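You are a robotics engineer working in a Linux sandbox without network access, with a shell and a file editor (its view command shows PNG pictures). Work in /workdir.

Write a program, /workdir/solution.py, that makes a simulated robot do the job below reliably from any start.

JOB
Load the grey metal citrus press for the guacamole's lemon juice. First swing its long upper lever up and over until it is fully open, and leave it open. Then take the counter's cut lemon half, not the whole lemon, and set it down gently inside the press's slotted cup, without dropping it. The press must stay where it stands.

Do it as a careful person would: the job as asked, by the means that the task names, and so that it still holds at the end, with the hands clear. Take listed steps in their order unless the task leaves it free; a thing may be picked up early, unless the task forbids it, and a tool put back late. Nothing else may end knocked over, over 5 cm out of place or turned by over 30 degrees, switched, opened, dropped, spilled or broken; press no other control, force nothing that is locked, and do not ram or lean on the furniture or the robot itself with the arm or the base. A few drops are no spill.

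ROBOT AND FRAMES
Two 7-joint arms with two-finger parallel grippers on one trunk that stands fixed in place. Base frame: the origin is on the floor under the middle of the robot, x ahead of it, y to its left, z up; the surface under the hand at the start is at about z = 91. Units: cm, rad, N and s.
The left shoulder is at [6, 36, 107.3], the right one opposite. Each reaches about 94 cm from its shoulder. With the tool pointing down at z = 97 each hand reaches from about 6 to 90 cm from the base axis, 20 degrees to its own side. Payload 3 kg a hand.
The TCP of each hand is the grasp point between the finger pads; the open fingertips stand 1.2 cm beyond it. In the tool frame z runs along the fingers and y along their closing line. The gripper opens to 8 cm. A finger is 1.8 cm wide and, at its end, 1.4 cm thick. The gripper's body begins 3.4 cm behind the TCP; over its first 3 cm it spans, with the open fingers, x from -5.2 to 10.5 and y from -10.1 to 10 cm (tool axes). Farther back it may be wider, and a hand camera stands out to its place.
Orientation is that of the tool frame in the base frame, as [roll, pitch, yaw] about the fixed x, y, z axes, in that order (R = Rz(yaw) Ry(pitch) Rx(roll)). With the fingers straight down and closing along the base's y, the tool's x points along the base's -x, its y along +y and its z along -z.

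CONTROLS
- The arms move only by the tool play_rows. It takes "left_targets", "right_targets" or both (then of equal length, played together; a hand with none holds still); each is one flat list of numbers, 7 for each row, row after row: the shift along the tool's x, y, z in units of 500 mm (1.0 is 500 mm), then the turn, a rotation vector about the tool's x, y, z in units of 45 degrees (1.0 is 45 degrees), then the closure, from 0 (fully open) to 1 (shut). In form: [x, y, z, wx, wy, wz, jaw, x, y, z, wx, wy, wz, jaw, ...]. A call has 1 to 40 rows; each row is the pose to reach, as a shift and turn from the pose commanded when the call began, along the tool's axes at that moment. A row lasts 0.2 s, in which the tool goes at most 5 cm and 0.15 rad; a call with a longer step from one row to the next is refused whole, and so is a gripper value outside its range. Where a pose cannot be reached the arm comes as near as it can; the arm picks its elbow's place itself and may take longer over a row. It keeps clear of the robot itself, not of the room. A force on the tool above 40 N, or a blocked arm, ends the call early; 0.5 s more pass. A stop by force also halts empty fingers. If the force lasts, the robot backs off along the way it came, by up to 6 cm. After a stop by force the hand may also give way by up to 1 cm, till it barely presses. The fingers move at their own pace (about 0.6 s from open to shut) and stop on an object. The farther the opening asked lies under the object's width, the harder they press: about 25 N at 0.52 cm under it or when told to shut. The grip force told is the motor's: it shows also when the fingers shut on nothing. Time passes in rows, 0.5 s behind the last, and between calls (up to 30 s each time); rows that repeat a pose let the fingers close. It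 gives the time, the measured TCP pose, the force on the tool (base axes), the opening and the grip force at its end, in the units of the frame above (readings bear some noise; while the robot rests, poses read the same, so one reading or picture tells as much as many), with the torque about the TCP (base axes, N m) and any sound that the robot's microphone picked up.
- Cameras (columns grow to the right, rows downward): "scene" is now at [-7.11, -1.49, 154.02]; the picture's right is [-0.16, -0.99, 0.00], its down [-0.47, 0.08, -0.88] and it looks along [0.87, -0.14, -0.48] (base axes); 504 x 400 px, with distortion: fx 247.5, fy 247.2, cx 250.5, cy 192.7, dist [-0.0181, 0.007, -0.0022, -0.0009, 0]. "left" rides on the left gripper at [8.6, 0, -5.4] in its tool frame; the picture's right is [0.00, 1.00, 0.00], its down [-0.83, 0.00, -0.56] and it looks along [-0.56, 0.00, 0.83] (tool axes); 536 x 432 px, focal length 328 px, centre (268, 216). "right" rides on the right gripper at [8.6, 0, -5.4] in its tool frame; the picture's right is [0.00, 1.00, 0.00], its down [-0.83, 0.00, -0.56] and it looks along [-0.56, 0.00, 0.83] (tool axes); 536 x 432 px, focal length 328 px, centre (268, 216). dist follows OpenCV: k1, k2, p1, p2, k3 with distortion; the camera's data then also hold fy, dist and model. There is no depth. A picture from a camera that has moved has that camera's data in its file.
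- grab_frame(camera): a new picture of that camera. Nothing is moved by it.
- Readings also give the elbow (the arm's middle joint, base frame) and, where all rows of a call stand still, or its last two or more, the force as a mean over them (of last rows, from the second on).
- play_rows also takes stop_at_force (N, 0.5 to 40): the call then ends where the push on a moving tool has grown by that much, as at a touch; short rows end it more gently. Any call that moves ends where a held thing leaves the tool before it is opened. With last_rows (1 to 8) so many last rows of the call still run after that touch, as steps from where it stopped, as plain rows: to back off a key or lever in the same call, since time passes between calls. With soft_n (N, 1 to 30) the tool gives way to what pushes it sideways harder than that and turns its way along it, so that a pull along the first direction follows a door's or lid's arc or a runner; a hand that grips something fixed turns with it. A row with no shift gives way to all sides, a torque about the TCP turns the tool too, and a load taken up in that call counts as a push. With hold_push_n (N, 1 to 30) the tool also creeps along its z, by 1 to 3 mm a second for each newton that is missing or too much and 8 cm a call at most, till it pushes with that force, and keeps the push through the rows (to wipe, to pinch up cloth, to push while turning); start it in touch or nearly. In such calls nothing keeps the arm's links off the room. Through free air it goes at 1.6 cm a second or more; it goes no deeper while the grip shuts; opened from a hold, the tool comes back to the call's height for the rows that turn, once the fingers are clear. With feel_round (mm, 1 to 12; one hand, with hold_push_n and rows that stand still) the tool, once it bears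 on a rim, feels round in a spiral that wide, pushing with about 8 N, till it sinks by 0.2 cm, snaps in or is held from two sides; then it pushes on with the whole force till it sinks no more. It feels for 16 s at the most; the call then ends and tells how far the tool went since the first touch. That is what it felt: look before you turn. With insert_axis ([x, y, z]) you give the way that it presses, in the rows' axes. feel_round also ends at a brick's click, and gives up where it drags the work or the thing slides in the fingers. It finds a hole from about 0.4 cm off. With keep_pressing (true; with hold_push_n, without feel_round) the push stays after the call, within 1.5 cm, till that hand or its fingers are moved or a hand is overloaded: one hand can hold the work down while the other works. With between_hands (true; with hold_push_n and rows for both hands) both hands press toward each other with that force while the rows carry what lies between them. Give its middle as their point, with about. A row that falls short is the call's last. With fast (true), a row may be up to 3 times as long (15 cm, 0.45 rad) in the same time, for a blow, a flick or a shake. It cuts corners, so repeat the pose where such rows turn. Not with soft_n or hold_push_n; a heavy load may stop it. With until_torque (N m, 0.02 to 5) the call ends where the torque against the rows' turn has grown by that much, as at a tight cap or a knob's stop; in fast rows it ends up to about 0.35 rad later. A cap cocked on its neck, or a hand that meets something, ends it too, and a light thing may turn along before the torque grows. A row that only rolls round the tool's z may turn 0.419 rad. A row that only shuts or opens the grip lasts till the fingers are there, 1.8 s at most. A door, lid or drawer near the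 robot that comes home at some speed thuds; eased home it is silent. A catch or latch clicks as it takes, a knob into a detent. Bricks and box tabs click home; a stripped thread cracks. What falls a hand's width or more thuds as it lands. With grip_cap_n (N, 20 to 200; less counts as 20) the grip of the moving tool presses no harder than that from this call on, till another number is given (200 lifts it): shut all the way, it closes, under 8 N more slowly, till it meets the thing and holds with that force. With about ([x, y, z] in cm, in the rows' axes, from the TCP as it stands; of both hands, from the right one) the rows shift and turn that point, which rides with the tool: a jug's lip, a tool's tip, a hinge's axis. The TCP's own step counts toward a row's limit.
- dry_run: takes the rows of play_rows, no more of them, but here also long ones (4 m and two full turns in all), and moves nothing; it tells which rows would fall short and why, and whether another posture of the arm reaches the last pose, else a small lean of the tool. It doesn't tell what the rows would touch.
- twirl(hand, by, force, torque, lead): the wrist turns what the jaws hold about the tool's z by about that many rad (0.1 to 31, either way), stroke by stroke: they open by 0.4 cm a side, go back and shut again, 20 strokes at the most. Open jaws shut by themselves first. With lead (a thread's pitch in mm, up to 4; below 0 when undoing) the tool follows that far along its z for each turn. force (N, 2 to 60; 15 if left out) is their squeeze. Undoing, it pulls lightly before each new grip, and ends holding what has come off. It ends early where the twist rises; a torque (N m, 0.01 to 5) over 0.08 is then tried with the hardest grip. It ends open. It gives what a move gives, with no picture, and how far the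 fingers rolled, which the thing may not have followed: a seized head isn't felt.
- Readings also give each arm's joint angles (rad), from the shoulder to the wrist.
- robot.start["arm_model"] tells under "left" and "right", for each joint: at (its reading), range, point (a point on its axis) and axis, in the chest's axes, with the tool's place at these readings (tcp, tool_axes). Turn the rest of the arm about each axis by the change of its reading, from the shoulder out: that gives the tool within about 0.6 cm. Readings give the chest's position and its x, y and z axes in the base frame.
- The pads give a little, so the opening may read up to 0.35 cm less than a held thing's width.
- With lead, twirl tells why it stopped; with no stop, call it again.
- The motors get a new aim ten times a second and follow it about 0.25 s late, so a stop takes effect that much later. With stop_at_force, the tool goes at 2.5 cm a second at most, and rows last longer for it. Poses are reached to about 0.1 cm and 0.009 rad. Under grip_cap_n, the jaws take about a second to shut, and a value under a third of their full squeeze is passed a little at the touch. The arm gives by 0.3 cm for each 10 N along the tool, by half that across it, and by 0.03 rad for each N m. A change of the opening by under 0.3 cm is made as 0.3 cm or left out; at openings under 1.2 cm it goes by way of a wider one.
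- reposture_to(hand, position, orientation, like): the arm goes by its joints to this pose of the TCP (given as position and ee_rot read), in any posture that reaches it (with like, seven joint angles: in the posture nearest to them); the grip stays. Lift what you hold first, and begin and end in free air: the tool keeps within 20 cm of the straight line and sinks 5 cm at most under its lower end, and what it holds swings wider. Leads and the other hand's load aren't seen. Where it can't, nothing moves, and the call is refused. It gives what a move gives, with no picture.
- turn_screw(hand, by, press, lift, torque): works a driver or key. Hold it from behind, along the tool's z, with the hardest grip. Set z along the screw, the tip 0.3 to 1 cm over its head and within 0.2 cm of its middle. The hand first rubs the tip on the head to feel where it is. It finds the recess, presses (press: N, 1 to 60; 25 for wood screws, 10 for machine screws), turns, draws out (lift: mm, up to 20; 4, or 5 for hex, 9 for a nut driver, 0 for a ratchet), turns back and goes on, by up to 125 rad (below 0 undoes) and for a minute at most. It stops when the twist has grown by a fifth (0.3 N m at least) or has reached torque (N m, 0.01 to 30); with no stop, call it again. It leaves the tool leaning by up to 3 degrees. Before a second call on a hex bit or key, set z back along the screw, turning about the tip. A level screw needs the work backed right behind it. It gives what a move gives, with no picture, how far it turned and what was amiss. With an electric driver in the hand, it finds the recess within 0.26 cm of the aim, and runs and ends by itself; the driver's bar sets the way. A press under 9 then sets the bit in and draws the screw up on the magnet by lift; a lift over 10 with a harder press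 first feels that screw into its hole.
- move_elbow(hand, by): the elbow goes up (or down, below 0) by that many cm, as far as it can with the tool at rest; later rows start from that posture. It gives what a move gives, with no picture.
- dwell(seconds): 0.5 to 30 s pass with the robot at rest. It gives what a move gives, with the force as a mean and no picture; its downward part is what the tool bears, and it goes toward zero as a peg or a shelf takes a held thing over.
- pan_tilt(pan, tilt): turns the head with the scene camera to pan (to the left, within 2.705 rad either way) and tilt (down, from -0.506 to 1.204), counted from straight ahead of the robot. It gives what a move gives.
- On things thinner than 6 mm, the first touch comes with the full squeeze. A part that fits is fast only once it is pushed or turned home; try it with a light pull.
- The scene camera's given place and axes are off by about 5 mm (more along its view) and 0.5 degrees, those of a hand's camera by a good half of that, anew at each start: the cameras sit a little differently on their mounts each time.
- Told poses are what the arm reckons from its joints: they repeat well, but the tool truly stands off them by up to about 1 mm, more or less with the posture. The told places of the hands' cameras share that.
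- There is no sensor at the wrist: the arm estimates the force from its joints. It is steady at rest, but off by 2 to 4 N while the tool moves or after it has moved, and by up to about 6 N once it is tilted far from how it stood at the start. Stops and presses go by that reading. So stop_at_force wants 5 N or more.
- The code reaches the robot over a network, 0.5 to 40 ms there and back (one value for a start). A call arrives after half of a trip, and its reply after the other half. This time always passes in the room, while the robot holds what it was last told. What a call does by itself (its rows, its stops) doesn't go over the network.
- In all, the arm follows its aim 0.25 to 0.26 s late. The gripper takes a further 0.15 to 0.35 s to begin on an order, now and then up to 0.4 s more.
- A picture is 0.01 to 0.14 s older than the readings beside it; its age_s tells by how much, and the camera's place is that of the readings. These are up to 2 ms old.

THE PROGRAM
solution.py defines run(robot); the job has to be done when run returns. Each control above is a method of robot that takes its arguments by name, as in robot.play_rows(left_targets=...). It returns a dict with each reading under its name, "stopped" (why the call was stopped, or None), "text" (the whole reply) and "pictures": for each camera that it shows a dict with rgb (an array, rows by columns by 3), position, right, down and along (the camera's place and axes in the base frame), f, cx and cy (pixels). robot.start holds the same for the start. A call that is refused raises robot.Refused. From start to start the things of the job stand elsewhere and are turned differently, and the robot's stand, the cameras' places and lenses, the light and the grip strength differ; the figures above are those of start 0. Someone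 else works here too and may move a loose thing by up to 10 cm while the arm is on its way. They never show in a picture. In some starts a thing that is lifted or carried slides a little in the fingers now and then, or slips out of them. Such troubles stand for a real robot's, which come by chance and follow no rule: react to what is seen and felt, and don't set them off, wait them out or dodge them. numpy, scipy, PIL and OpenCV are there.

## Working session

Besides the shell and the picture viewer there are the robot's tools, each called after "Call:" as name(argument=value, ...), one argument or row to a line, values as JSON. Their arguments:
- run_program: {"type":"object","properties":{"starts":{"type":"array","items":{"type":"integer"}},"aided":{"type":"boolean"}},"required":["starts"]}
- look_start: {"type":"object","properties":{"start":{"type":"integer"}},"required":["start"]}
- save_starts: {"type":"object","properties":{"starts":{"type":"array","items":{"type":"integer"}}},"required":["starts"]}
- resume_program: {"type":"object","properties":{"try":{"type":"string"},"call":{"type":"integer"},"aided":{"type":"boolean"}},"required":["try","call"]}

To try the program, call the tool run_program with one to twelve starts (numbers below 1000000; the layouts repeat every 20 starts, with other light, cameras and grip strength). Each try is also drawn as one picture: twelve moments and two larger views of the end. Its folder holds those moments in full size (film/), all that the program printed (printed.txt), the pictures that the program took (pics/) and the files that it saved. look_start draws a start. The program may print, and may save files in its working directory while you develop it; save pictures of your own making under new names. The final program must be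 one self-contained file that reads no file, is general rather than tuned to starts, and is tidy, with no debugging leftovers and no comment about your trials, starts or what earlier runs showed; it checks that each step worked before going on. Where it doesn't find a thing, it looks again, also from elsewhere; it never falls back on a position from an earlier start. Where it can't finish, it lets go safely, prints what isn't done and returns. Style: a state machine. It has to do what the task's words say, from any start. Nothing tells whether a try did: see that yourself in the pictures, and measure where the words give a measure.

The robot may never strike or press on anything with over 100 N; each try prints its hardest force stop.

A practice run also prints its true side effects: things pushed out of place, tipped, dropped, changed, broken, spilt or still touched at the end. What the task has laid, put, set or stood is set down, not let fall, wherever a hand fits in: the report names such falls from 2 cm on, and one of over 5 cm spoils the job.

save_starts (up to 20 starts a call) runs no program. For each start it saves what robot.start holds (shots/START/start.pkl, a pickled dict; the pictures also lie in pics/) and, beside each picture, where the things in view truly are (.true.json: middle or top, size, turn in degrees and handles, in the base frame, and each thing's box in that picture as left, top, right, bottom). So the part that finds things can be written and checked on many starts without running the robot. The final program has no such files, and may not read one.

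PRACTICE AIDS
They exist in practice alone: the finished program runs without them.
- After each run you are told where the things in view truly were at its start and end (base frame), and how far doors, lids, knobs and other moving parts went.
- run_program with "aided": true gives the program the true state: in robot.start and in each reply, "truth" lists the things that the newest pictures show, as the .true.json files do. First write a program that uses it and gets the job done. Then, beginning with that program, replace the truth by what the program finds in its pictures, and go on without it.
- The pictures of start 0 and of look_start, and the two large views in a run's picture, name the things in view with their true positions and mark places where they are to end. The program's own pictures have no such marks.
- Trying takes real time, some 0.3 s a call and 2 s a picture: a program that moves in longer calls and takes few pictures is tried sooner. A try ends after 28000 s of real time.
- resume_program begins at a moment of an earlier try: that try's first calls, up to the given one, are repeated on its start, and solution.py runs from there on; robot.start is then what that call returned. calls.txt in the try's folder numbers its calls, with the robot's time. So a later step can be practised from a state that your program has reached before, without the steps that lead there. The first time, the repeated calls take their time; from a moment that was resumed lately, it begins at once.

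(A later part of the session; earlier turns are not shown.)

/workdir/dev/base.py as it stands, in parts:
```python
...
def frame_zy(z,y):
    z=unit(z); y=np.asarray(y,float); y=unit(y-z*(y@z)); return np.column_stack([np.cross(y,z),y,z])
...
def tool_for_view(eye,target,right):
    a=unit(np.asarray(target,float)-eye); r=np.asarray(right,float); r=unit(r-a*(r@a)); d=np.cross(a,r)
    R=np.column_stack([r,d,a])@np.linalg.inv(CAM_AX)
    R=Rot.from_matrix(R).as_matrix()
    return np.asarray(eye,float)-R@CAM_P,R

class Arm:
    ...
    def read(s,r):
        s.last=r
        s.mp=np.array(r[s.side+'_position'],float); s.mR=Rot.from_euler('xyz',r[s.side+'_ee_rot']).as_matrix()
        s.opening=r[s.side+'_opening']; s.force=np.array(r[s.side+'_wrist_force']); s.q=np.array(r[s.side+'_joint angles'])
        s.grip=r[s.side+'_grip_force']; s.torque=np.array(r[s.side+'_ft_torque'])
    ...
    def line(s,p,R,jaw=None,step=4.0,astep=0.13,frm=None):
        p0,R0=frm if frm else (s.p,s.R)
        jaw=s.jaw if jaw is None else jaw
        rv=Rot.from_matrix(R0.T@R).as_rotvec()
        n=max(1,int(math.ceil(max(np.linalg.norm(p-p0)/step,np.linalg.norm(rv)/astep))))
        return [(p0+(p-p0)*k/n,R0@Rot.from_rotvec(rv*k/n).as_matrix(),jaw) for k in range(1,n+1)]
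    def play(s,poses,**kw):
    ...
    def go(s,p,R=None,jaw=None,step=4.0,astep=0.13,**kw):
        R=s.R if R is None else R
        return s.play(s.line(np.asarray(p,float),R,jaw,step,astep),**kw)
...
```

```bash
cd /workdir && cat > dev/mont.py <<'E'
import sys,glob,os
from PIL import Image,ImageDraw
def mont(files,out,cols=3,scale=1.0,crop=None):
    ims=[]
    for f in files:
        im=Image.open(f).convert('RGB')
        if crop: im=im.crop(crop)
        im=im.resize((int(im.width*scale),int(im.height*scale)),Image.LANCZOS)
        ImageDraw.Draw(im).text((3,3),'/'.join(f.split('/')[-3::2]),fill=(255,0,255)); ims.append(im)
    w=max(i.width for i in ims);h=max(i.height for i in ims)
    M=Image.new('RGB',(w*cols,h*((len(ims)+cols-1)//cols)))
    for i,im in enumerate(ims): M.paste(im,(i%cols*w,i//cols*h))
    M.save(out)
if __name__=='__main__':
    mont(sys.argv[4:],sys.argv[1],int(sys.argv[2]),float(sys.argv[3]))
E
ls runs/003_start0/pics/*.png; F=($(ls runs/003_start0/pics/*_left.png)); python3 dev/mont.py pics/a.png 3 1.2 ${F[@]:1:6};  python3 dev/mont.py pics/b.png 3 1.2 ${F[@]:8:6}
```

```text
runs/003_start0/pics/000_left.png
runs/003_start0/pics/000_right.png
runs/003_start0/pics/000_scene.png
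runs/003_start0/pics/002_left.png
runs/003_start0/pics/004_left.png
runs/003_start0/pics/007_left.png
runs/003_start0/pics/009_left.png
runs/003_start0/pics/011_left.png
runs/003_start0/pics/013_left.png
runs/003_start0/pics/016_left.png
runs/003_start0/pics/018_left.png
runs/003_start0/pics/025_left.png
runs/003_start0/pics/027_left.png
runs/003_start0/pics/029_left.png
runs/003_start0/pics/032_left.png
runs/003_start0/pics/034_left.png
```

View /workdir/pics/a.png

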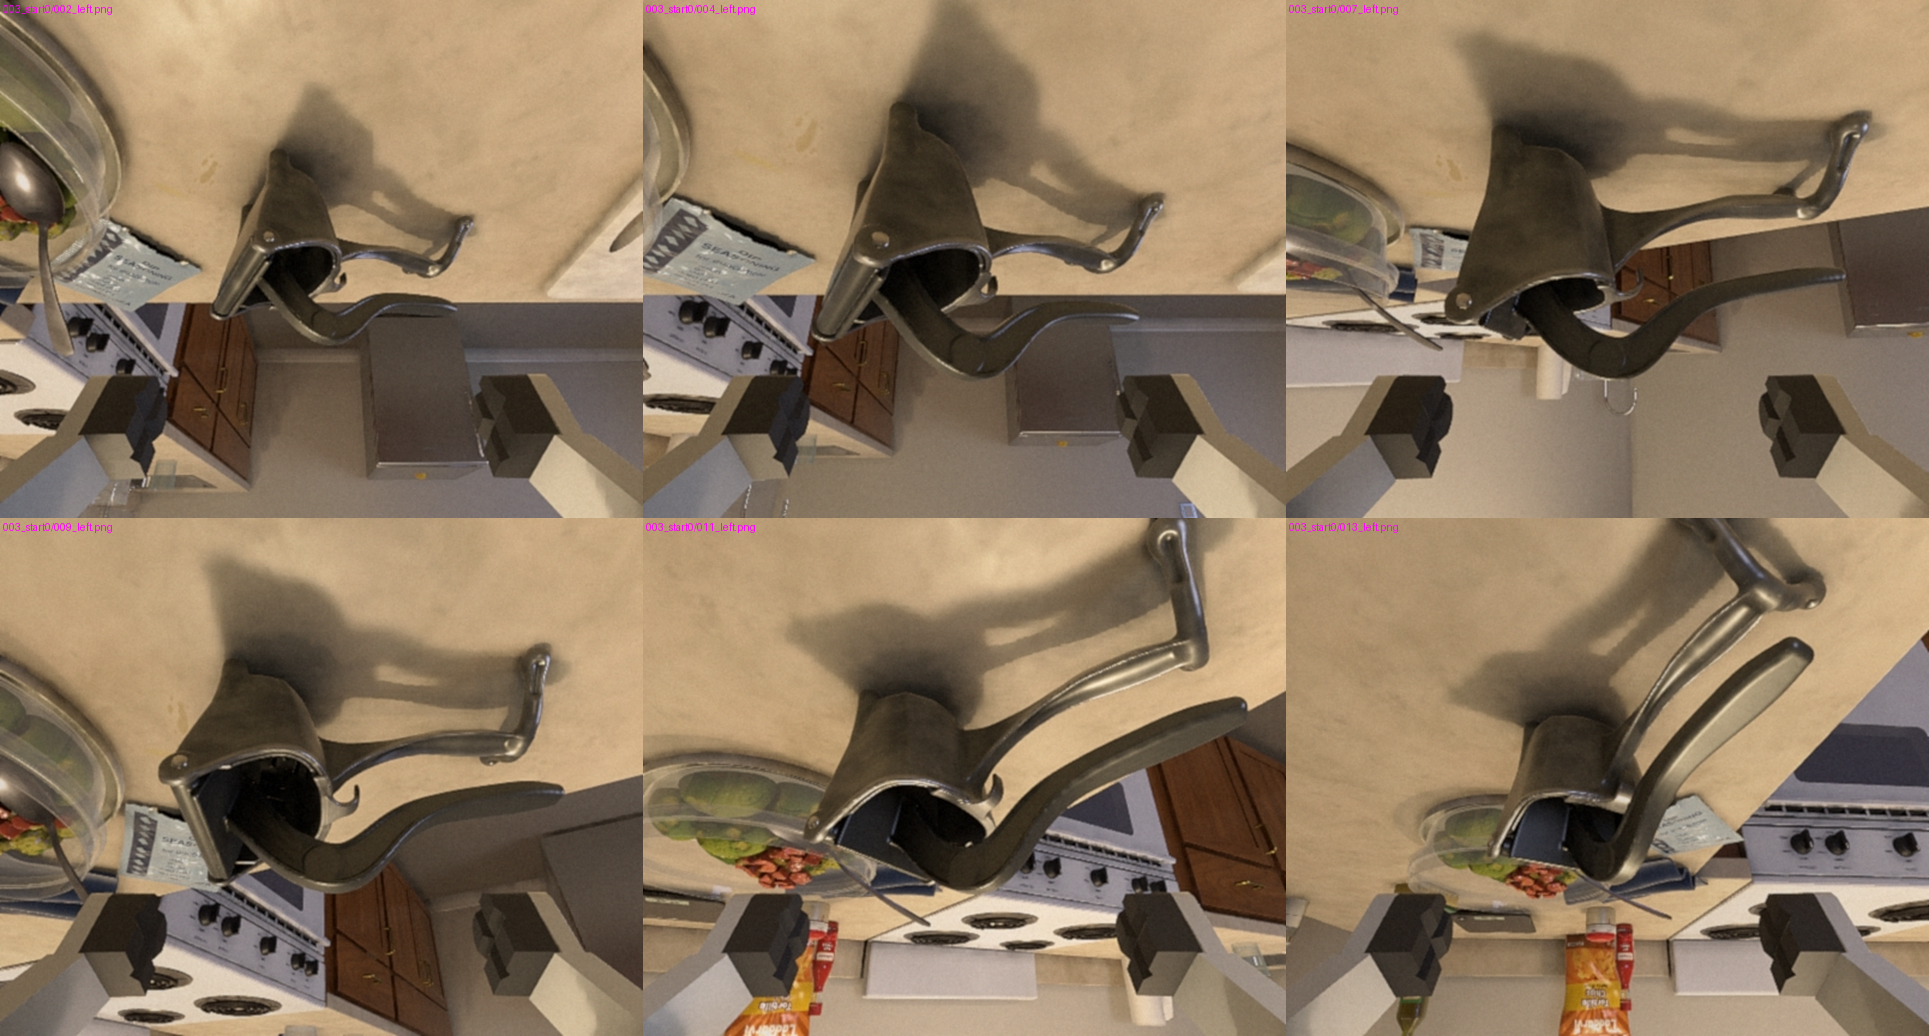

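View /workdir/pics/b.png

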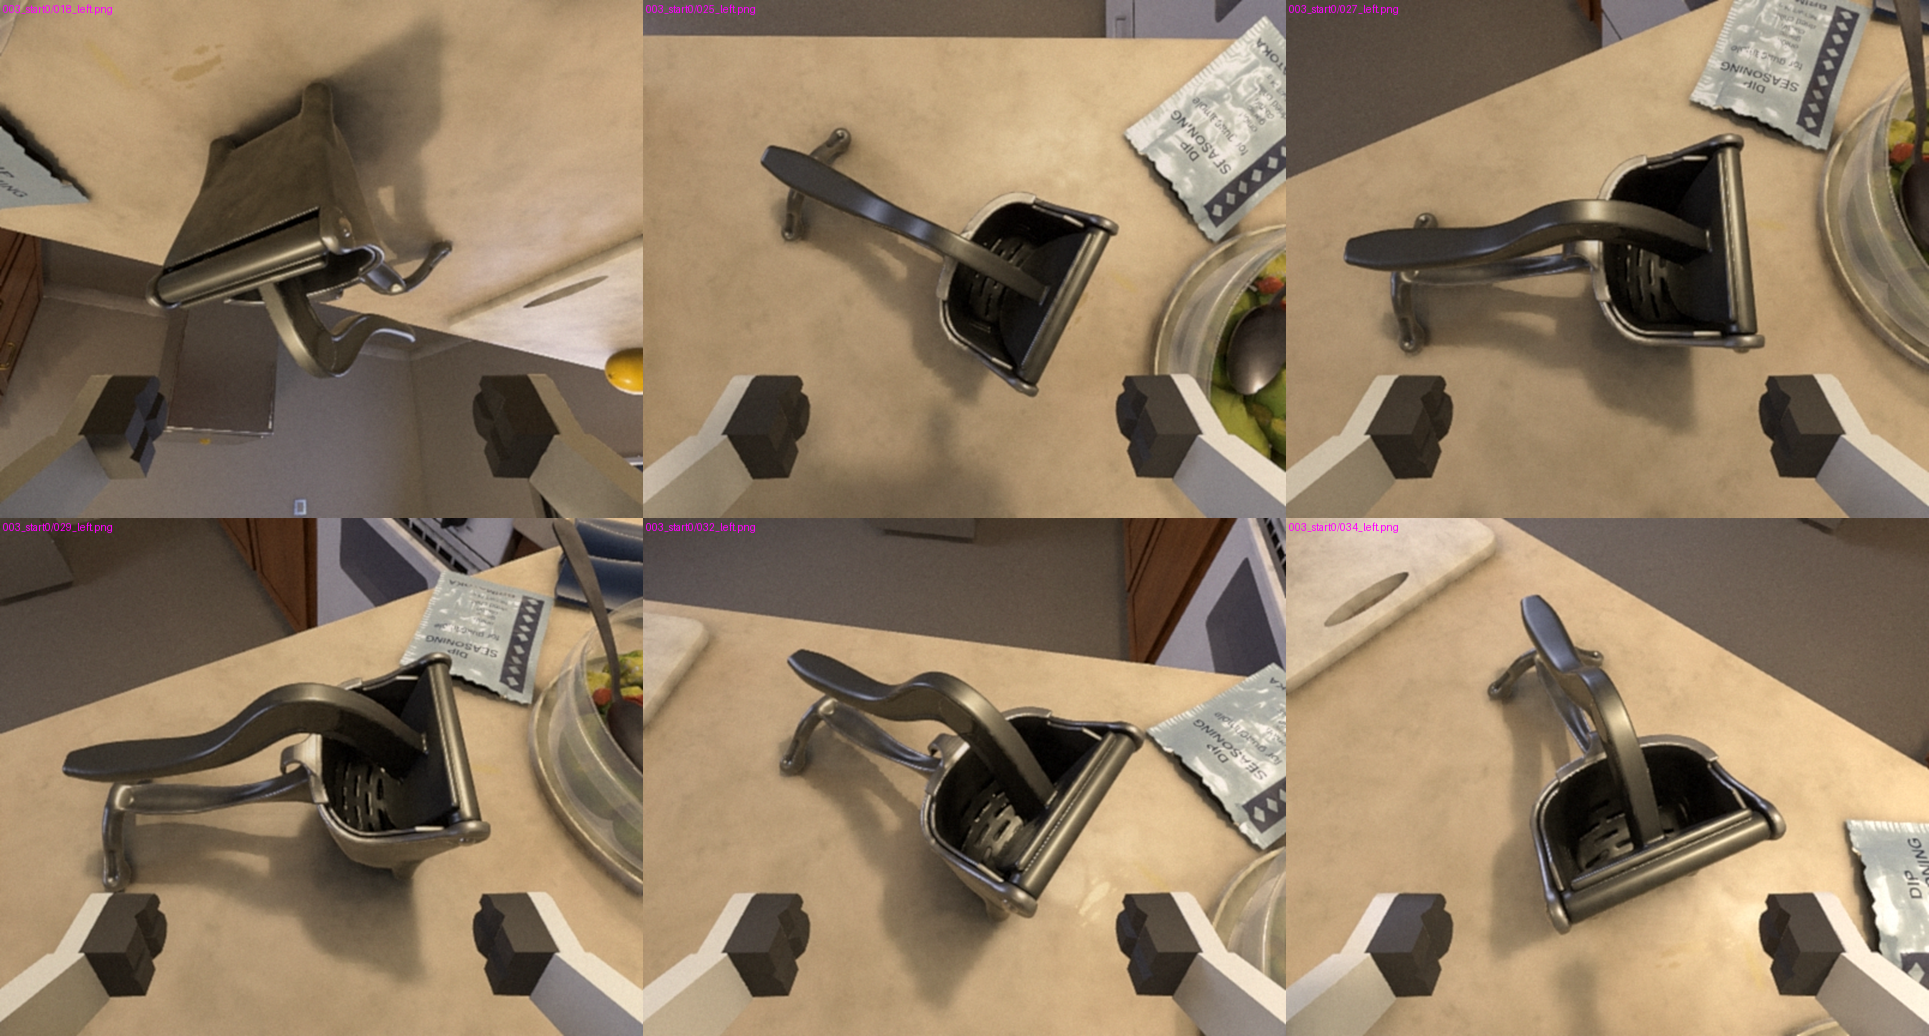

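```bash
cd /workdir && cat > dev/rect.py <<'E'
import json,numpy as np,cv2,math
def load(f):
    c=json.load(open(f.replace('.png','.json'))); c={k:(np.array(v) if isinstance(v,list) else v) for k,v in c.items()}
    c['rgb']=cv2.imread(f)[:,:,::-1].copy(); return c
def proj(c,P):
    d=np.asarray(P,float)-c['position']; z=d@c['along']
    x=d@c['right']/z; y=d@c['down']/z
    if 'dist' in c:
        k1,k2,p1,p2,k3=c['dist']; r2=x*x+y*y; f=1+k1*r2+k2*r2*r2+k3*r2**3
        x,y=x*f+2*p1*x*y+p2*(r2+2*x*x), y*f+p1*(r2+2*y*y)+2*p2*x*y
    return np.stack([c['cx']+c['f']*x,c['cy']+c.get('fy',c['f'])*y],-1)
def ray(c,px):
    d=c['along']+c['right']*(px[0]-c['cx'])/c['f']+c['down']*(px[1]-c['cy'])/c['f']; return d/np.linalg.norm(d)
def tri(obs):
    A=np.zeros((3,3));b=np.zeros(3)
    for c,px in obs:
        d=ray(c,px);M=np.eye(3)-np.outer(d,d);A+=M;b+=M@c['position']
    P=np.linalg.solve(A,b); return P,[np.linalg.norm(proj(c,P)-px).round(1) for c,px in obs]
class PF:
    def __init__(s,x=80.0,y=-6.2,yaw=63.0):
        a=math.radians(yaw); s.o=np.array([x,y,91.]); s.R=np.array([[math.cos(a),-math.sin(a),0],[math.sin(a),math.cos(a),0],[0,0,1]])
    def w(s,p): return np.asarray(p,float)@s.R.T+s.o
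    def l(s,P): return (np.asarray(P,float)-s.o)@s.R
def rect(c,pf,plane,val,ra,rb,sc=40,gamma=0.6):
    a=np.arange(ra[0],ra[1],1/sc); b=np.arange(rb[1],rb[0],-1/sc); A,B=np.meshgrid(a,b); V=np.full_like(A,val)
    P={'uz':np.stack([A,V,B],-1),'uv':np.stack([A,B,V],-1),'vz':np.stack([V,A,B],-1)}[plane]
    px=proj(c,pf.w(P)).astype(np.float32)
    im=cv2.remap(c['rgb'],px[...,0],px[...,1],cv2.INTER_CUBIC)
    im=(255*(im/255.)**gamma).astype(np.uint8).copy()
    ov=im.copy()
    for x in range(math.ceil(ra[0]),math.ceil(ra[1])):
        X=int((x-ra[0])*sc); cv2.line(ov,(X,0),(X,im.shape[0]),(0,255,255),1); cv2.putText(im,str(x),(X+2,12),0,0.4,(255,0,0),1); cv2.putText(ov,str(x),(X+2,12),0,0.4,(255,0,0),1)
    for y in range(math.ceil(rb[0]),math.ceil(rb[1])):
        Y=int((rb[1]-y)*sc); cv2.line(ov,(0,Y),(im.shape[1],Y),(0,255,255),1); cv2.putText(im,str(y),(2,Y-2),0,0.4,(255,0,0),1); cv2.putText(ov,str(y),(2,Y-2),0,0.4,(255,0,0),1)
    return cv2.addWeighted(im,0.7,ov,0.3,0)
def save(f,im): cv2.imwrite(f,np.ascontiguousarray(im[:,:,::-1]))
E
cat > dev/t2.py <<'E'
import sys; sys.path.insert(0,'/workdir/dev')
from rect import *
pf=PF(); d='runs/003_start0/pics/'
a=rect(load(d+'007_left.png'),pf,'uz',0,(-2,20),(-2,15))
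b=rect(load(d+'009_left.png'),pf,'uz',0,(-2,20),(-2,15))
c=rect(load(d+'025_left.png'),pf,'uv',8.5,(-2,20),(-8,9))
e=rect(load(d+'027_left.png'),pf,'uv',8.5,(-2,20),(-8,9))
save('pics/a.png',np.vstack([np.hstack([a,b]),np.hstack([c,e])]))
for n in ['007','009','025','027']: print(pf.l(load(d+n+'_left.png')['position']))
E
python3 dev/t2.py
```

```text
[ 5.77658339 21.41680612 12.18      ]
[ 5.63080333 17.05524124 20.37      ]
[ 5.3949195   0.99801985 30.19      ]
[ 5.78343479  5.78629259 26.48      ]
```

View /workdir/pics/a.png

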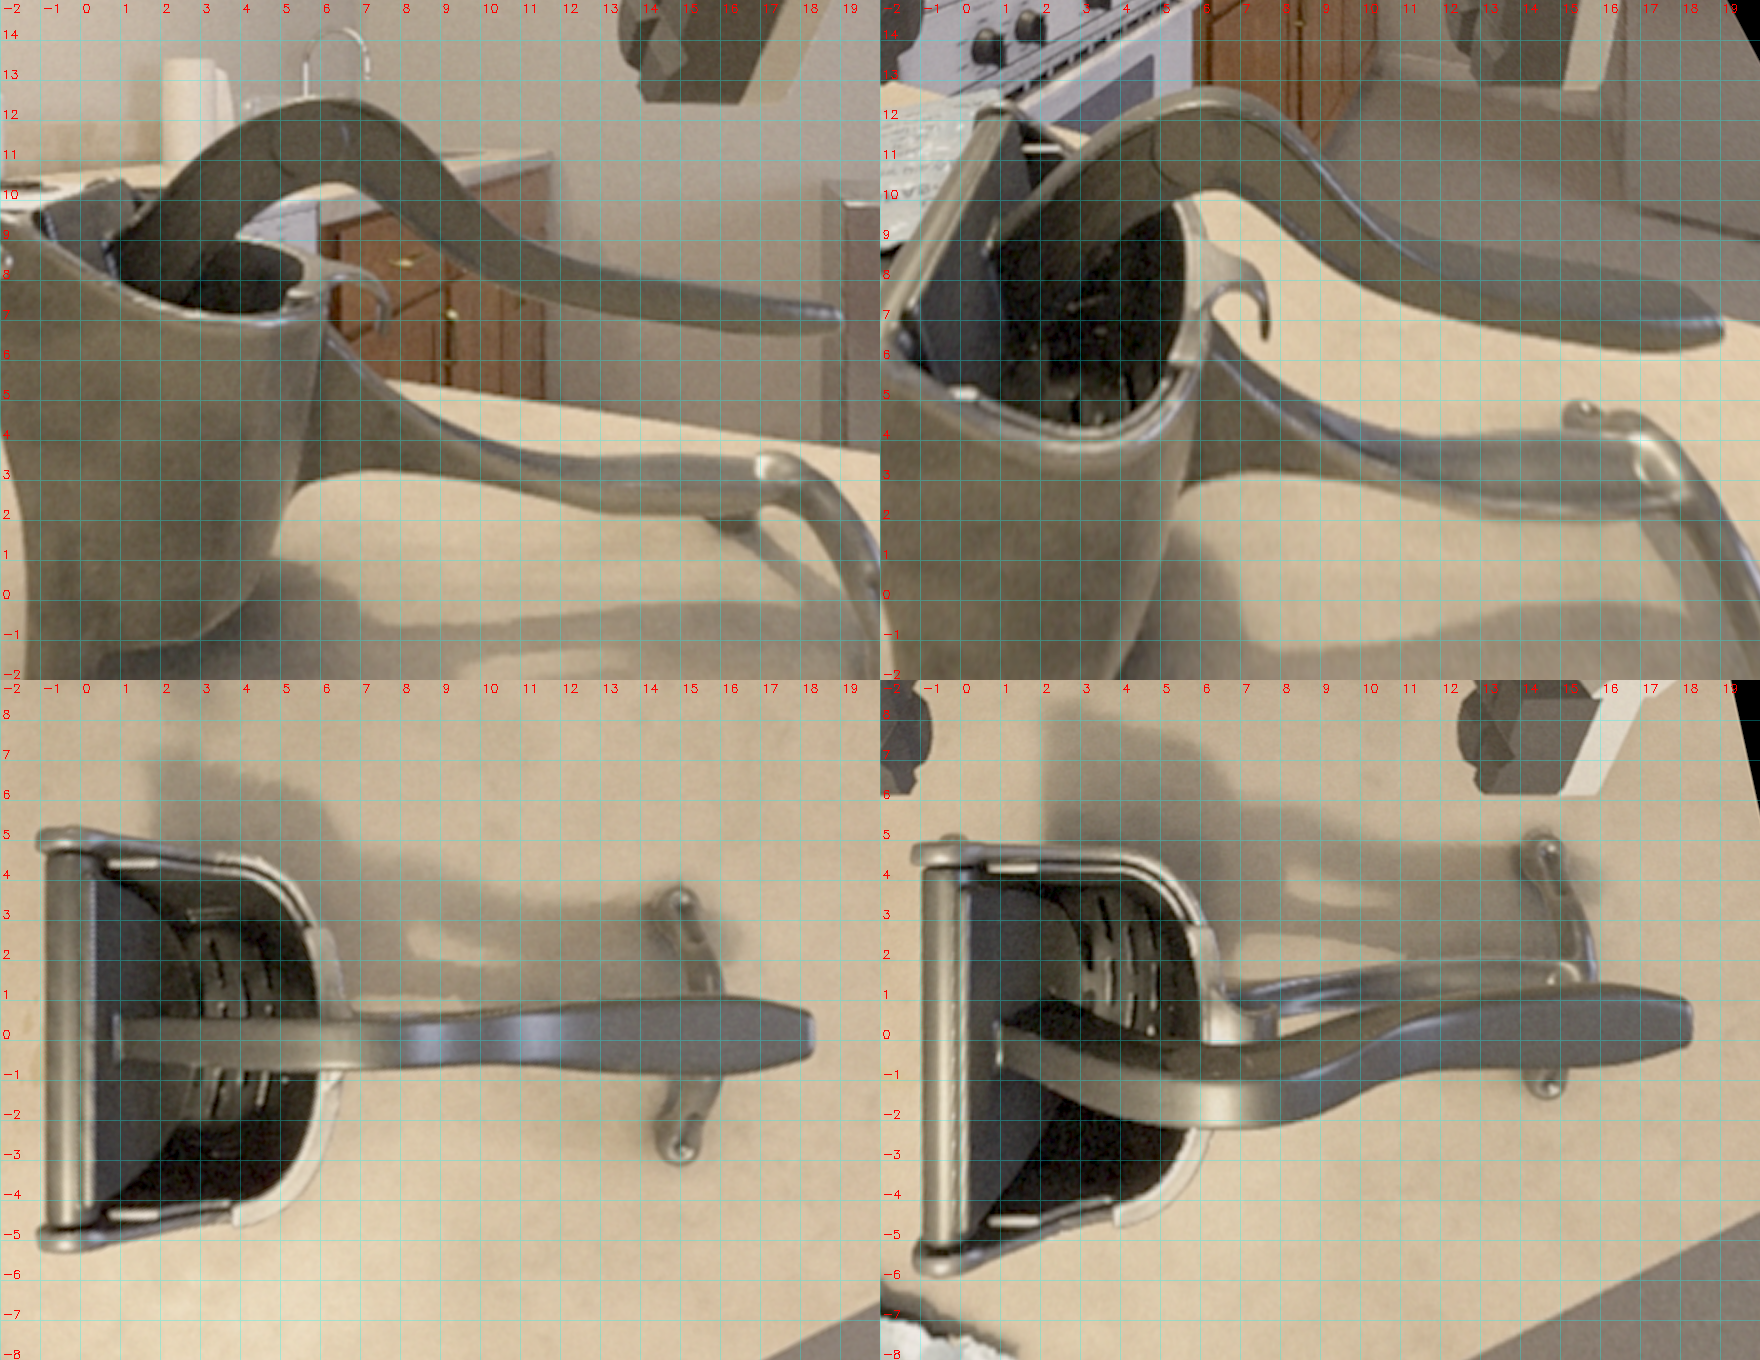

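```bash
cd /workdir && cat >> dev/base.py <<'E'

class PF:
    def __init__(s,x=80.0,y=-6.2,yaw=63.0,z=91.):
        a=math.radians(yaw); s.o=np.array([x,y,z]); s.R=np.array([[math.cos(a),-math.sin(a),0],[math.sin(a),math.cos(a),0],[0,0,1]])
    def w(s,p): return np.asarray(p,float)@s.R.T+s.o
    def l(s,P): return (np.asarray(P,float)-s.o)@s.R
def truth(r,name):
    for t in r.get('truth',[]):
        if t['name']==name: return t
def look_pose(pf,target,az,el,d,sg):
    a,e=math.radians(az),math.radians(el)
    c=pf.w(target); eye=c+d*(pf.R@np.array([math.cos(a)*math.cos(e),math.sin(a)*math.cos(e),math.sin(e)]))
    return tool_for_view(eye,c,sg*(pf.R@np.array([-math.sin(a),math.cos(a),0])))
def fork_pose(pf,th,pitch,off=0.0,depth=0.3,rad=15.8,back=0.0,lag=0.0):
    ph=math.radians(th-6.8); p=math.radians(pitch)
    t=np.array([-math.sin(ph),0,math.cos(ph)]); H=np.array([rad*math.cos(ph),0,9.2+rad*math.sin(ph)])
    ph2=ph-math.radians(lag); t2=np.array([-math.sin(ph2),0,math.cos(ph2)])
    R=frame_zy([0,-math.cos(p),-math.sin(p)],t2)
    if R[:,0]@np.array([math.cos(ph),0,math.sin(ph)])<0: R=R@np.diag([-1,-1,1])
    y=R[:,1]*np.sign(R[:,1]@t)
    P=H+y*off+R[:,2]*(depth-back)
    return pf.w(P),pf.R@R
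E
cat > dev/t3.py <<'E'
import sys; sys.path.insert(0,'/workdir/dev')
from base import *; from kin import *
L=Kin('left')
for y in (-1.2,-6.2,-11.2):
  pf=PF(80,y); q=None
  for th,p in [(0,40),(10,32),(20,25),(40,20),(60,20),(80,20),(100,20),(120,20),(143,20)]:
    P,R=fork_pose(pf,th,p,lag=th*0.15)
    if q is None: q=np.array([0.3,0.6,0.1,1.3,0,0.3,-1.2])
    q,e=L.ik(P,R,q); pts=L.fk(q,True)[2]
    print(y,th,P.round(1),q.round(2),round(e,2),pts[3].round(0),pts[4].round(0))
E
python3 dev/t3.py
cat > dev/e1.py <<'E'
def run(robot):
    L=Arm(robot,'left'); Rr=Arm(robot,'right')
    t=truth(robot.start,'citrus press lever'); pf=PF(t['pivot'][0],t['pivot'][1])
    Rr.go(*look_pose(pf,[5,0,10],135,25,45,-1)); print('R',Rr.q)
    def obs(tag):
        g=robot.grab_frame(camera='right'); t=truth(g,'citrus press lever'); b=truth(g,'citrus press')
        print(tag,'now',t and (t['now'],t['pivot']),b and (b['centre'],b['yaw'],b['tilt']),'F',L.force,'q',L.q.round(2),L.last['stopped'],L.opening)
    P,R=fork_pose(pf,0,40,back=8)
    L.go(P+[0,0,6],R,jaw=0.5); L.go(P,R); obs('pre'); robot.grab_frame(camera='left')
    L.go(*fork_pose(pf,0,40),step=1.0); obs('in'); robot.grab_frame(camera='left')
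    pitch=lambda th: float(np.interp(th,[0,25],[40,20]))
    last=0
    for th in [3,6,10,16,25]:
        L.play([(*fork_pose(pf,a,pitch(a),lag=a*.15),0.5) for a in np.linspace(last,th,5)[1:]]); last=th; obs(th)
    robot.grab_frame(camera='left')
E
cat dev/base.py dev/e1.py > solution.py
```

```text
-1.2 0 [87.3 12.7 98.1] [ 0.    0.84  0.36  1.46 -0.04  0.03 -1.72] 0.01 [ 35.  33. 123.] [ 67.  20. 105.]
-1.2 10 [ 87.4  12.7 100.9] [-0.08  0.84  0.45  1.5  -0.14 -0.12 -1.87] 0.0 [ 35.  35. 123.] [ 67.  21. 105.]
-1.2 20 [ 87.2  12.4 103.7] [-0.11  0.85  0.49  1.52 -0.23 -0.24 -1.97] 0.0 [ 35.  35. 123.] [ 66.  21. 105.]
-1.2 40 [ 86.3  10.5 108.7] [-0.05  0.77  0.41  1.53 -0.34 -0.3  -2.09] 0.01 [ 34.  34. 125.] [ 66.  20. 108.]
-1.2 60 [ 84.5   7.1 112.7] [ 0.08  0.67  0.28  1.54 -0.39 -0.27 -2.21] 0.0 [ 32.  32. 127.] [ 65.  19. 112.]
-1.2 80 [ 82.3   2.7 115.2] [ 0.28  0.6   0.08  1.55 -0.42 -0.25 -2.34] 0.0 [ 30.  28. 129.] [ 64.  15. 114.]
-1.2 100 [ 79.9  -2.1 115.9] [ 0.54  0.59 -0.17  1.55 -0.44 -0.24 -2.46] 0.01 [ 28.  25. 129.] [ 62.  12. 116.]
-1.2 120 [ 77.4  -6.9 114.6] [ 0.8   0.63 -0.43  1.55 -0.45 -0.26 -2.56] 0.0 [ 26.  21. 128.] [ 60.   8. 115.]
-1.2 143 [ 75.1 -11.5 111. ] [ 1.03  0.76 -0.68  1.53 -0.46 -0.29 -2.68] 0.01 [ 24.  16. 126.] [ 59.   4. 113.]
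-6.2 0 [87.3  7.7 98.1] [ 0.14  0.87  0.26  1.37 -0.06  0.05 -1.61] 0.0 [ 35.  30. 121.] [ 67.  16. 105.]
-6.2 10 [ 87.4   7.7 100.9] [ 0.08  0.87  0.32  1.41 -0.15 -0.1  -1.75] 0.0 [ 35.  31. 122.] [ 67.  17. 105.]
-6.2 20 [ 87.2   7.4 103.7] [ 0.07  0.86  0.33  1.43 -0.24 -0.23 -1.84] 0.0 [ 35.  31. 122.] [ 67.  17. 104.]
-6.2 40 [ 86.3   5.5 108.7] [ 0.15  0.79  0.23  1.43 -0.34 -0.29 -1.95] 0.01 [ 34.  30. 124.] [ 67.  17. 108.]
-6.2 60 [ 84.5   2.1 112.7] [ 0.28  0.71  0.1   1.44 -0.4  -0.24 -2.08] 0.01 [ 32.  28. 126.] [ 66.  15. 112.]
-6.2 80 [ 82.3  -2.3 115.2] [ 0.45  0.67 -0.07  1.43 -0.47 -0.2  -2.19] 0.0 [ 30.  25. 127.] [ 64.  11. 115.]
-6.2 100 [ 79.9  -7.1 115.9] [ 0.65  0.67 -0.27  1.41 -0.53 -0.17 -2.28] 0.01 [ 28.  22. 127.] [ 63.   8. 116.]
-6.2 120 [ 77.4 -11.9 114.6] [ 0.84  0.72 -0.46  1.37 -0.6  -0.16 -2.35] 0.01 [ 26.  19. 126.] [ 61.   4. 116.]
-6.2 143 [ 75.1 -16.5 111. ] [ 1.01  0.84 -0.66  1.32 -0.68 -0.17 -2.41] 0.0 [ 25.  15. 124.] [ 60.   0. 115.]
-11.2 0 [87.3  2.7 98.1] [ 0.26  0.93  0.17  1.25 -0.09  0.1  -1.49] 0.0 [ 35.  27. 120.] [ 68.  12. 105.]
-11.2 10 [ 87.4   2.7 100.9] [ 0.23  0.91  0.21  1.3  -0.18 -0.06 -1.62] 0.0 [ 35.  28. 120.] [ 68.  13. 104.]
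-11.2 20 [ 87.2   2.4 103.7] [ 0.24  0.9   0.18  1.31 -0.25 -0.19 -1.7 ] 0.01 [ 35.  28. 120.] [ 67.  13. 104.]
-11.2 40 [ 86.3   0.5 108.7] [ 0.32  0.84  0.06  1.31 -0.35 -0.24 -1.81] 0.0 [ 33.  26. 122.] [ 67.  13. 108.]
-11.2 60 [ 84.5  -2.9 112.7] [ 0.42  0.78 -0.03  1.3  -0.45 -0.18 -1.93] 0.0 [ 32.  25. 124.] [ 66.  11. 112.]
-11.2 80 [ 82.3  -7.3 115.2] [ 0.54  0.75 -0.14  1.27 -0.55 -0.12 -2.04] 0.0 [ 30.  23. 125.] [ 65.   7. 116.]
-11.2 100 [ 79.9 -12.1 115.9] [ 0.67  0.77 -0.25  1.22 -0.65 -0.07 -2.13] 0.0 [ 29.  20. 125.] [ 64.   3. 117.]
-11.2 120 [ 77.4 -16.9 114.6] [ 0.78  0.81 -0.33  1.16 -0.75 -0.02 -2.22] 0.01 [ 28.  18. 123.] [ 62.  -1. 117.]
-11.2 143 [ 75.1 -21.5 111. ] [ 0.87  0.9  -0.42  1.08 -0.88  0.01 -2.33] 0.01 [ 28.  16. 121.] [ 61.  -5. 115.]
```

Call:
run_program(
  starts=[0],
  aided=true,
)

```text
start 0: the program ran to its end; ended at 16 s after 19 calls; force stops 0; side effects: press lever is still touched; picture: runs/004_start0/film.png
truly, at the start (base frame, cm): citrus press lever middle [82.4, -1.6, 99.4], turned to 143.0 degrees (shut 143.0, open 0.0); lemon half middle [57.8, 3.7, 92.6]; peeled avocado half middle [71.9, -23.5, 95.0]; peeled avocado half middle [67.4, -26.4, 92.9]; green chilli piece middle [73.3, -28.6, 95.4]; tomato piece middle [74.0, -29.0, 96.0]; tomato piece middle [73.7, -27.6, 95.4]; tomato piece middle [74.5, -26.2, 95.5]; tomato piece middle [73.3, -30.1, 95.4]; peeled avocado half middle [70.8, -19.7, 92.9]; green chilli piece middle [74.6, -30.7, 96.0]; tomato piece middle [75.6, -29.8, 96.3]; tomato piece middle [75.4, -27.7, 95.8]; avocado chunk middle [71.7, -27.9, 93.7]; tomato piece middle [76.6, -28.4, 96.2]; tomato piece middle [76.0, -31.3, 96.5]
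truly, at the end (base frame, cm): citrus press lever middle [82.6, -1.7, 101.2], turned to 123.8 degrees (shut 143.0, open 0.0); lemon half middle [57.8, 3.7, 92.6]; citrus press middle [84.6, 1.6, 96.0], turned -120.0 degrees; slotted strainer middle [82.5, -2.4, 96.2], turned -120.0 degrees; tablespoon middle [82.6, -21.5, 97.2], turned 169.0 degrees; peeled avocado half middle [77.2, -19.9, 92.9]; seasoning sachet middle [92.6, -22.1, 91.5], turned 40.0 degrees; tomato piece middle [79.1, -22.3, 95.3]; avocado chunk middle [81.9, -22.5, 93.2]; tomato piece middle [76.9, -22.7, 95.3]; peeled avocado half middle [70.8, -19.7, 92.9]; peeled avocado half middle [71.9, -23.5, 95.0]; avocado chunk middle [78.9, -23.4, 93.7]; tomato piece middle [78.8, -24.2, 95.5]; peeled avocado half middle [67.4, -26.4, 92.9]; tomato piece middle [77.3, -24.3, 95.2]
truly, parts that move: citrus press lever turns from 143 (shut) to 0 (open) degrees: 143 at the start, 123.8 to 143 on the way, 123.8 at the end
R [ 0.297 -0.368  0.188  2.313 -0.042  0.661  0.206]
pre now (143.0, [80.0, -6.2, 100.2]) ([84.1, 1.8, 96.0], -117.0, 0) F [-1.4 -1.1 -0.3] q [-0.    0.62  0.36  1.7  -0.2  -0.   -1.49] None 4.0
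in now (143.0, [80.0, -6.2, 100.2]) ([84.1, 1.8, 96.0], -117.0, 0) F [-2.8  0.8 -0.9] q [ 0.1   0.88  0.29  1.37 -0.22  0.06 -1.48] None 4.0
3 now (143.0, [80.0, -6.2, 100.2]) ([84.1, 1.8, 96.0], -117.0, 0) F [-1.2 -0.6 -2. ] q [ 0.08  0.88  0.31  1.38 -0.25  0.01 -1.52] None 4.0
6 now (141.9, [80.0, -6.2, 100.2]) ([84.2, 1.8, 96.0], -117.0, 0) F [-1.2 -0.3 -1.5] q [ 0.06  0.88  0.33  1.39 -0.28 -0.03 -1.57] None 4.0
10 now (138.8, [80.0, -6.2, 100.2]) ([84.4, 1.7, 96.0], -119.0, 0) F [-0.8 -0.1 -0.4] q [ 0.05  0.88  0.33  1.4  -0.32 -0.1  -1.6 ] None 4.03
16 now (132.8, [80.0, -6.2, 100.2]) ([84.5, 1.7, 96.0], -120.0, 0) F [-2.1  0.2 -2.8] q [ 0.07  0.87  0.3   1.41 -0.37 -0.19 -1.63] None 4.0
25 now (123.8, [80.0, -6.2, 100.2]) ([84.6, 1.6, 96.0], -120.0, 0) F [-1.6  0.1 -2.4] q [ 0.11  0.87  0.24  1.4  -0.41 -0.33 -1.69] None 4.0
```

```bash
cd /workdir && d=runs/004_start0/pics; ls $d/*.png | wc -l; F=($(ls $d/*_right.png)); G=($(ls $d/*_left.png)); python3 dev/mont.py pics/a.png 3 1.1 ${F[2]} ${F[5]} ${F[7]} ${G[@]:1:3}
```

```text
13
```

View /workdir/pics/a.png

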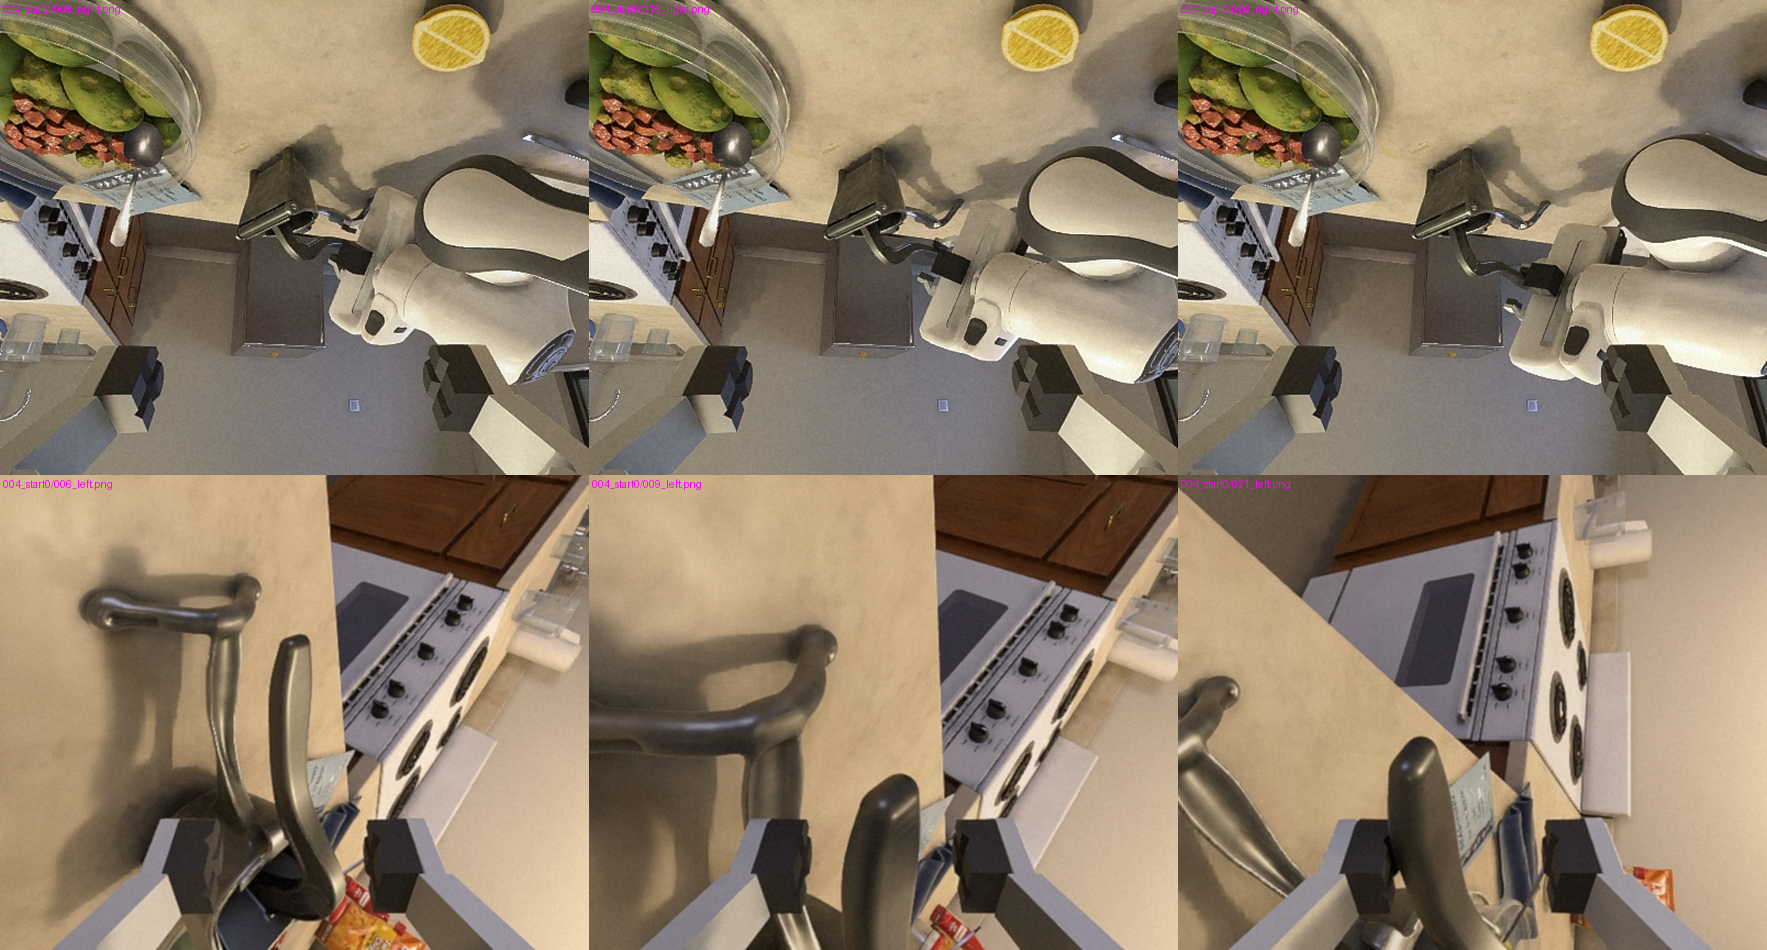

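```bash
cd /workdir && cat >> dev/base.py <<'E'
def fork2(pf,th,pitch,gap,depth=0.3,rad=15.8,back=0.0,lag=0.0,drop=0.0):
    ph=math.radians(th-6.8); p=math.radians(pitch)
    t=np.array([-math.sin(ph),0,math.cos(ph)]); H=np.array([rad*math.cos(ph),0,9.2+rad*math.sin(ph)])
    ph2=ph-math.radians(lag); t2=np.array([-math.sin(ph2),0,math.cos(ph2)])
    R=frame_zy([0,-math.cos(p),-math.sin(p)],t2)
    if R[:,0]@np.array([math.cos(ph),0,math.sin(ph)])<0: R=R@np.diag([-1,-1,1])
    y=R[:,1]*np.sign(R[:,1]@t)
    C=H-0.1*t+np.array([0,0.4,0])-y*(0.35+drop)
    P=C+y*gap/2+R[:,2]*(depth-back)
    return pf.w(P),pf.R@R
E
cat > dev/e1.py <<'E'
def run(robot):
    L=Arm(robot,'left'); Rr=Arm(robot,'right')
    t=truth(robot.start,'citrus press lever'); pf=PF(t['pivot'][0],t['pivot'][1])
    Rr.go(*look_pose(pf,[2,0,12],140,25,55,-1)); print('R',Rr.q)
    def obs(tag):
        g=robot.grab_frame(camera='right'); t=truth(g,'citrus press lever'); b=truth(g,'citrus press')
        print(tag,'now',t and (t['now'],t['pivot']),b and (b['centre'],b['yaw'],b['tilt']),'F',L.force,'q',L.q.round(2),L.last['stopped'],L.opening)
    G=3.2; J=1-G/8
    P,R=fork2(pf,0,40,G,back=8,drop=0.6)
    L.go(P+[0,0,6],R,jaw=J); L.go(P,R); obs('pre'); robot.grab_frame(camera='left')
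    L.go(*fork2(pf,0,40,G,drop=0.6),step=1.0); obs('in'); robot.grab_frame(camera='left')
    L.go(*fork2(pf,-2,40,G),step=0.3)
    pitch=lambda th: float(np.interp(th,[0,25],[40,20]))
    last=-2
    for th in [3,10,25,45,40,45,70,95,110,125,135,140,143,145]:
        L.play([(*fork2(pf,a,pitch(a),G,lag=max(a,0)*.1),J) for a in np.linspace(last,th,max(3,int(abs(th-last)/3)+2))[1:]]); last=th; obs(th)
    robot.grab_frame(camera='left')
    L.go(*fork2(pf,143,20,G,lag=14.3,drop=0.5),step=0.3); obs('rel')
    L.go(*fork2(pf,143,20,G,lag=14.3,drop=0.5,back=8),step=1.5); obs('out')
    L.go([62,2,120],frame_zy([0.6,0,-1],[0,-1,0]),jaw=0)
    for az,el,d in [(90,55,22),(90,75,20),(60,70,18),(30,60,18),(45,75,16),(20,72,17),(90,88,22)]:
        L.go(*look_pose(pf,[2.5,0,7],az,el,d,1)); print(az,el,pf.l(L.p).round(1),L.q.round(2)); robot.grab_frame(camera='left')
    obs('end')
E
cat > dev/t3.py <<'E'
import sys; sys.path.insert(0,'/workdir/dev')
from base import *; from kin import *
L=Kin('left')
pf=PF(); q=np.array([0.459,-0.059,0.113,1.963,-0.386,0.808,-2.365])
for az,el,d in [(90,55,22),(90,75,20),(60,70,18),(30,60,18),(45,75,16),(20,72,17),(90,88,22)]:
    P,R=look_pose(pf,[2.5,0,7],az,el,d,1)
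    q,e=L.ik(P,R,q); pts=L.fk(q,True)[2]
    print(az,el,pf.l(P).round(1),(pf.R.T@R)[:,1:].T.round(2).tolist(),q.round(2),round(e,2),pts[3].round(0),pts[4].round(0))
E
python3 dev/t3.py
```

```text
90 55 [ 2.5 10.6 15.1] [[-1.0, 0.0, -0.0], [-0.0, -0.94, -0.35]] [ 0.    0.47  0.51  1.68 -2.75  0.19 -0.59] 0.01 [ 27.  32. 132.] [ 59.  13. 120.]
90 75 [ 2.5  6.7 16.3] [[-1.0, 0.0, -0.0], [-0.0, -0.76, -0.65]] [ 0.6   0.82 -0.25  0.88 -2.86 -0.58 -0.12] 0.62 [ 31.  22. 123.] [ 66.   5. 127.]
60 70 [ 5.9  5.9 13.8] [[-0.87, 0.5, 0.0], [-0.41, -0.7, -0.58]] [ 0.    0.98  0.59  0.87 -2.86 -0.58 -0.99] 2.19 [ 36.  31. 119.] [ 73.  18. 120.]
30 60 [ 9.3  3.9 12.5] [[-0.5, 0.87, -0.0], [-0.78, -0.45, -0.43]] [-0.25  1.23  1.02  0.91 -2.86 -0.58 -1.56] 9.45 [ 38.  37. 114.] [ 75.  24. 111.]
45 75 [ 6.5  4.  12.4] [[-0.71, 0.71, -0.0], [-0.54, -0.54, -0.65]] [-0.03  1.04  0.66  0.86 -2.86 -0.58 -1.21] 6.7 [ 37.  32. 118.] [ 74.  19. 117.]
20 72 [ 8.4  2.1 13.1] [[-0.34, 0.94, -0.0], [-0.74, -0.27, -0.61]] [-0.15  1.12  0.84  0.9  -2.86 -0.58 -1.57] 13.24 [ 37.  35. 116.] [ 74.  21. 114.]
90 88 [ 2.5  4.5 19.5] [[-1.0, 0.0, -0.0], [0.0, -0.59, -0.81]] [ 0.59  0.79 -0.24  0.88 -2.86 -0.58 -0.13] 6.27 [ 30.  22. 124.] [ 66.   5. 129.]
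```

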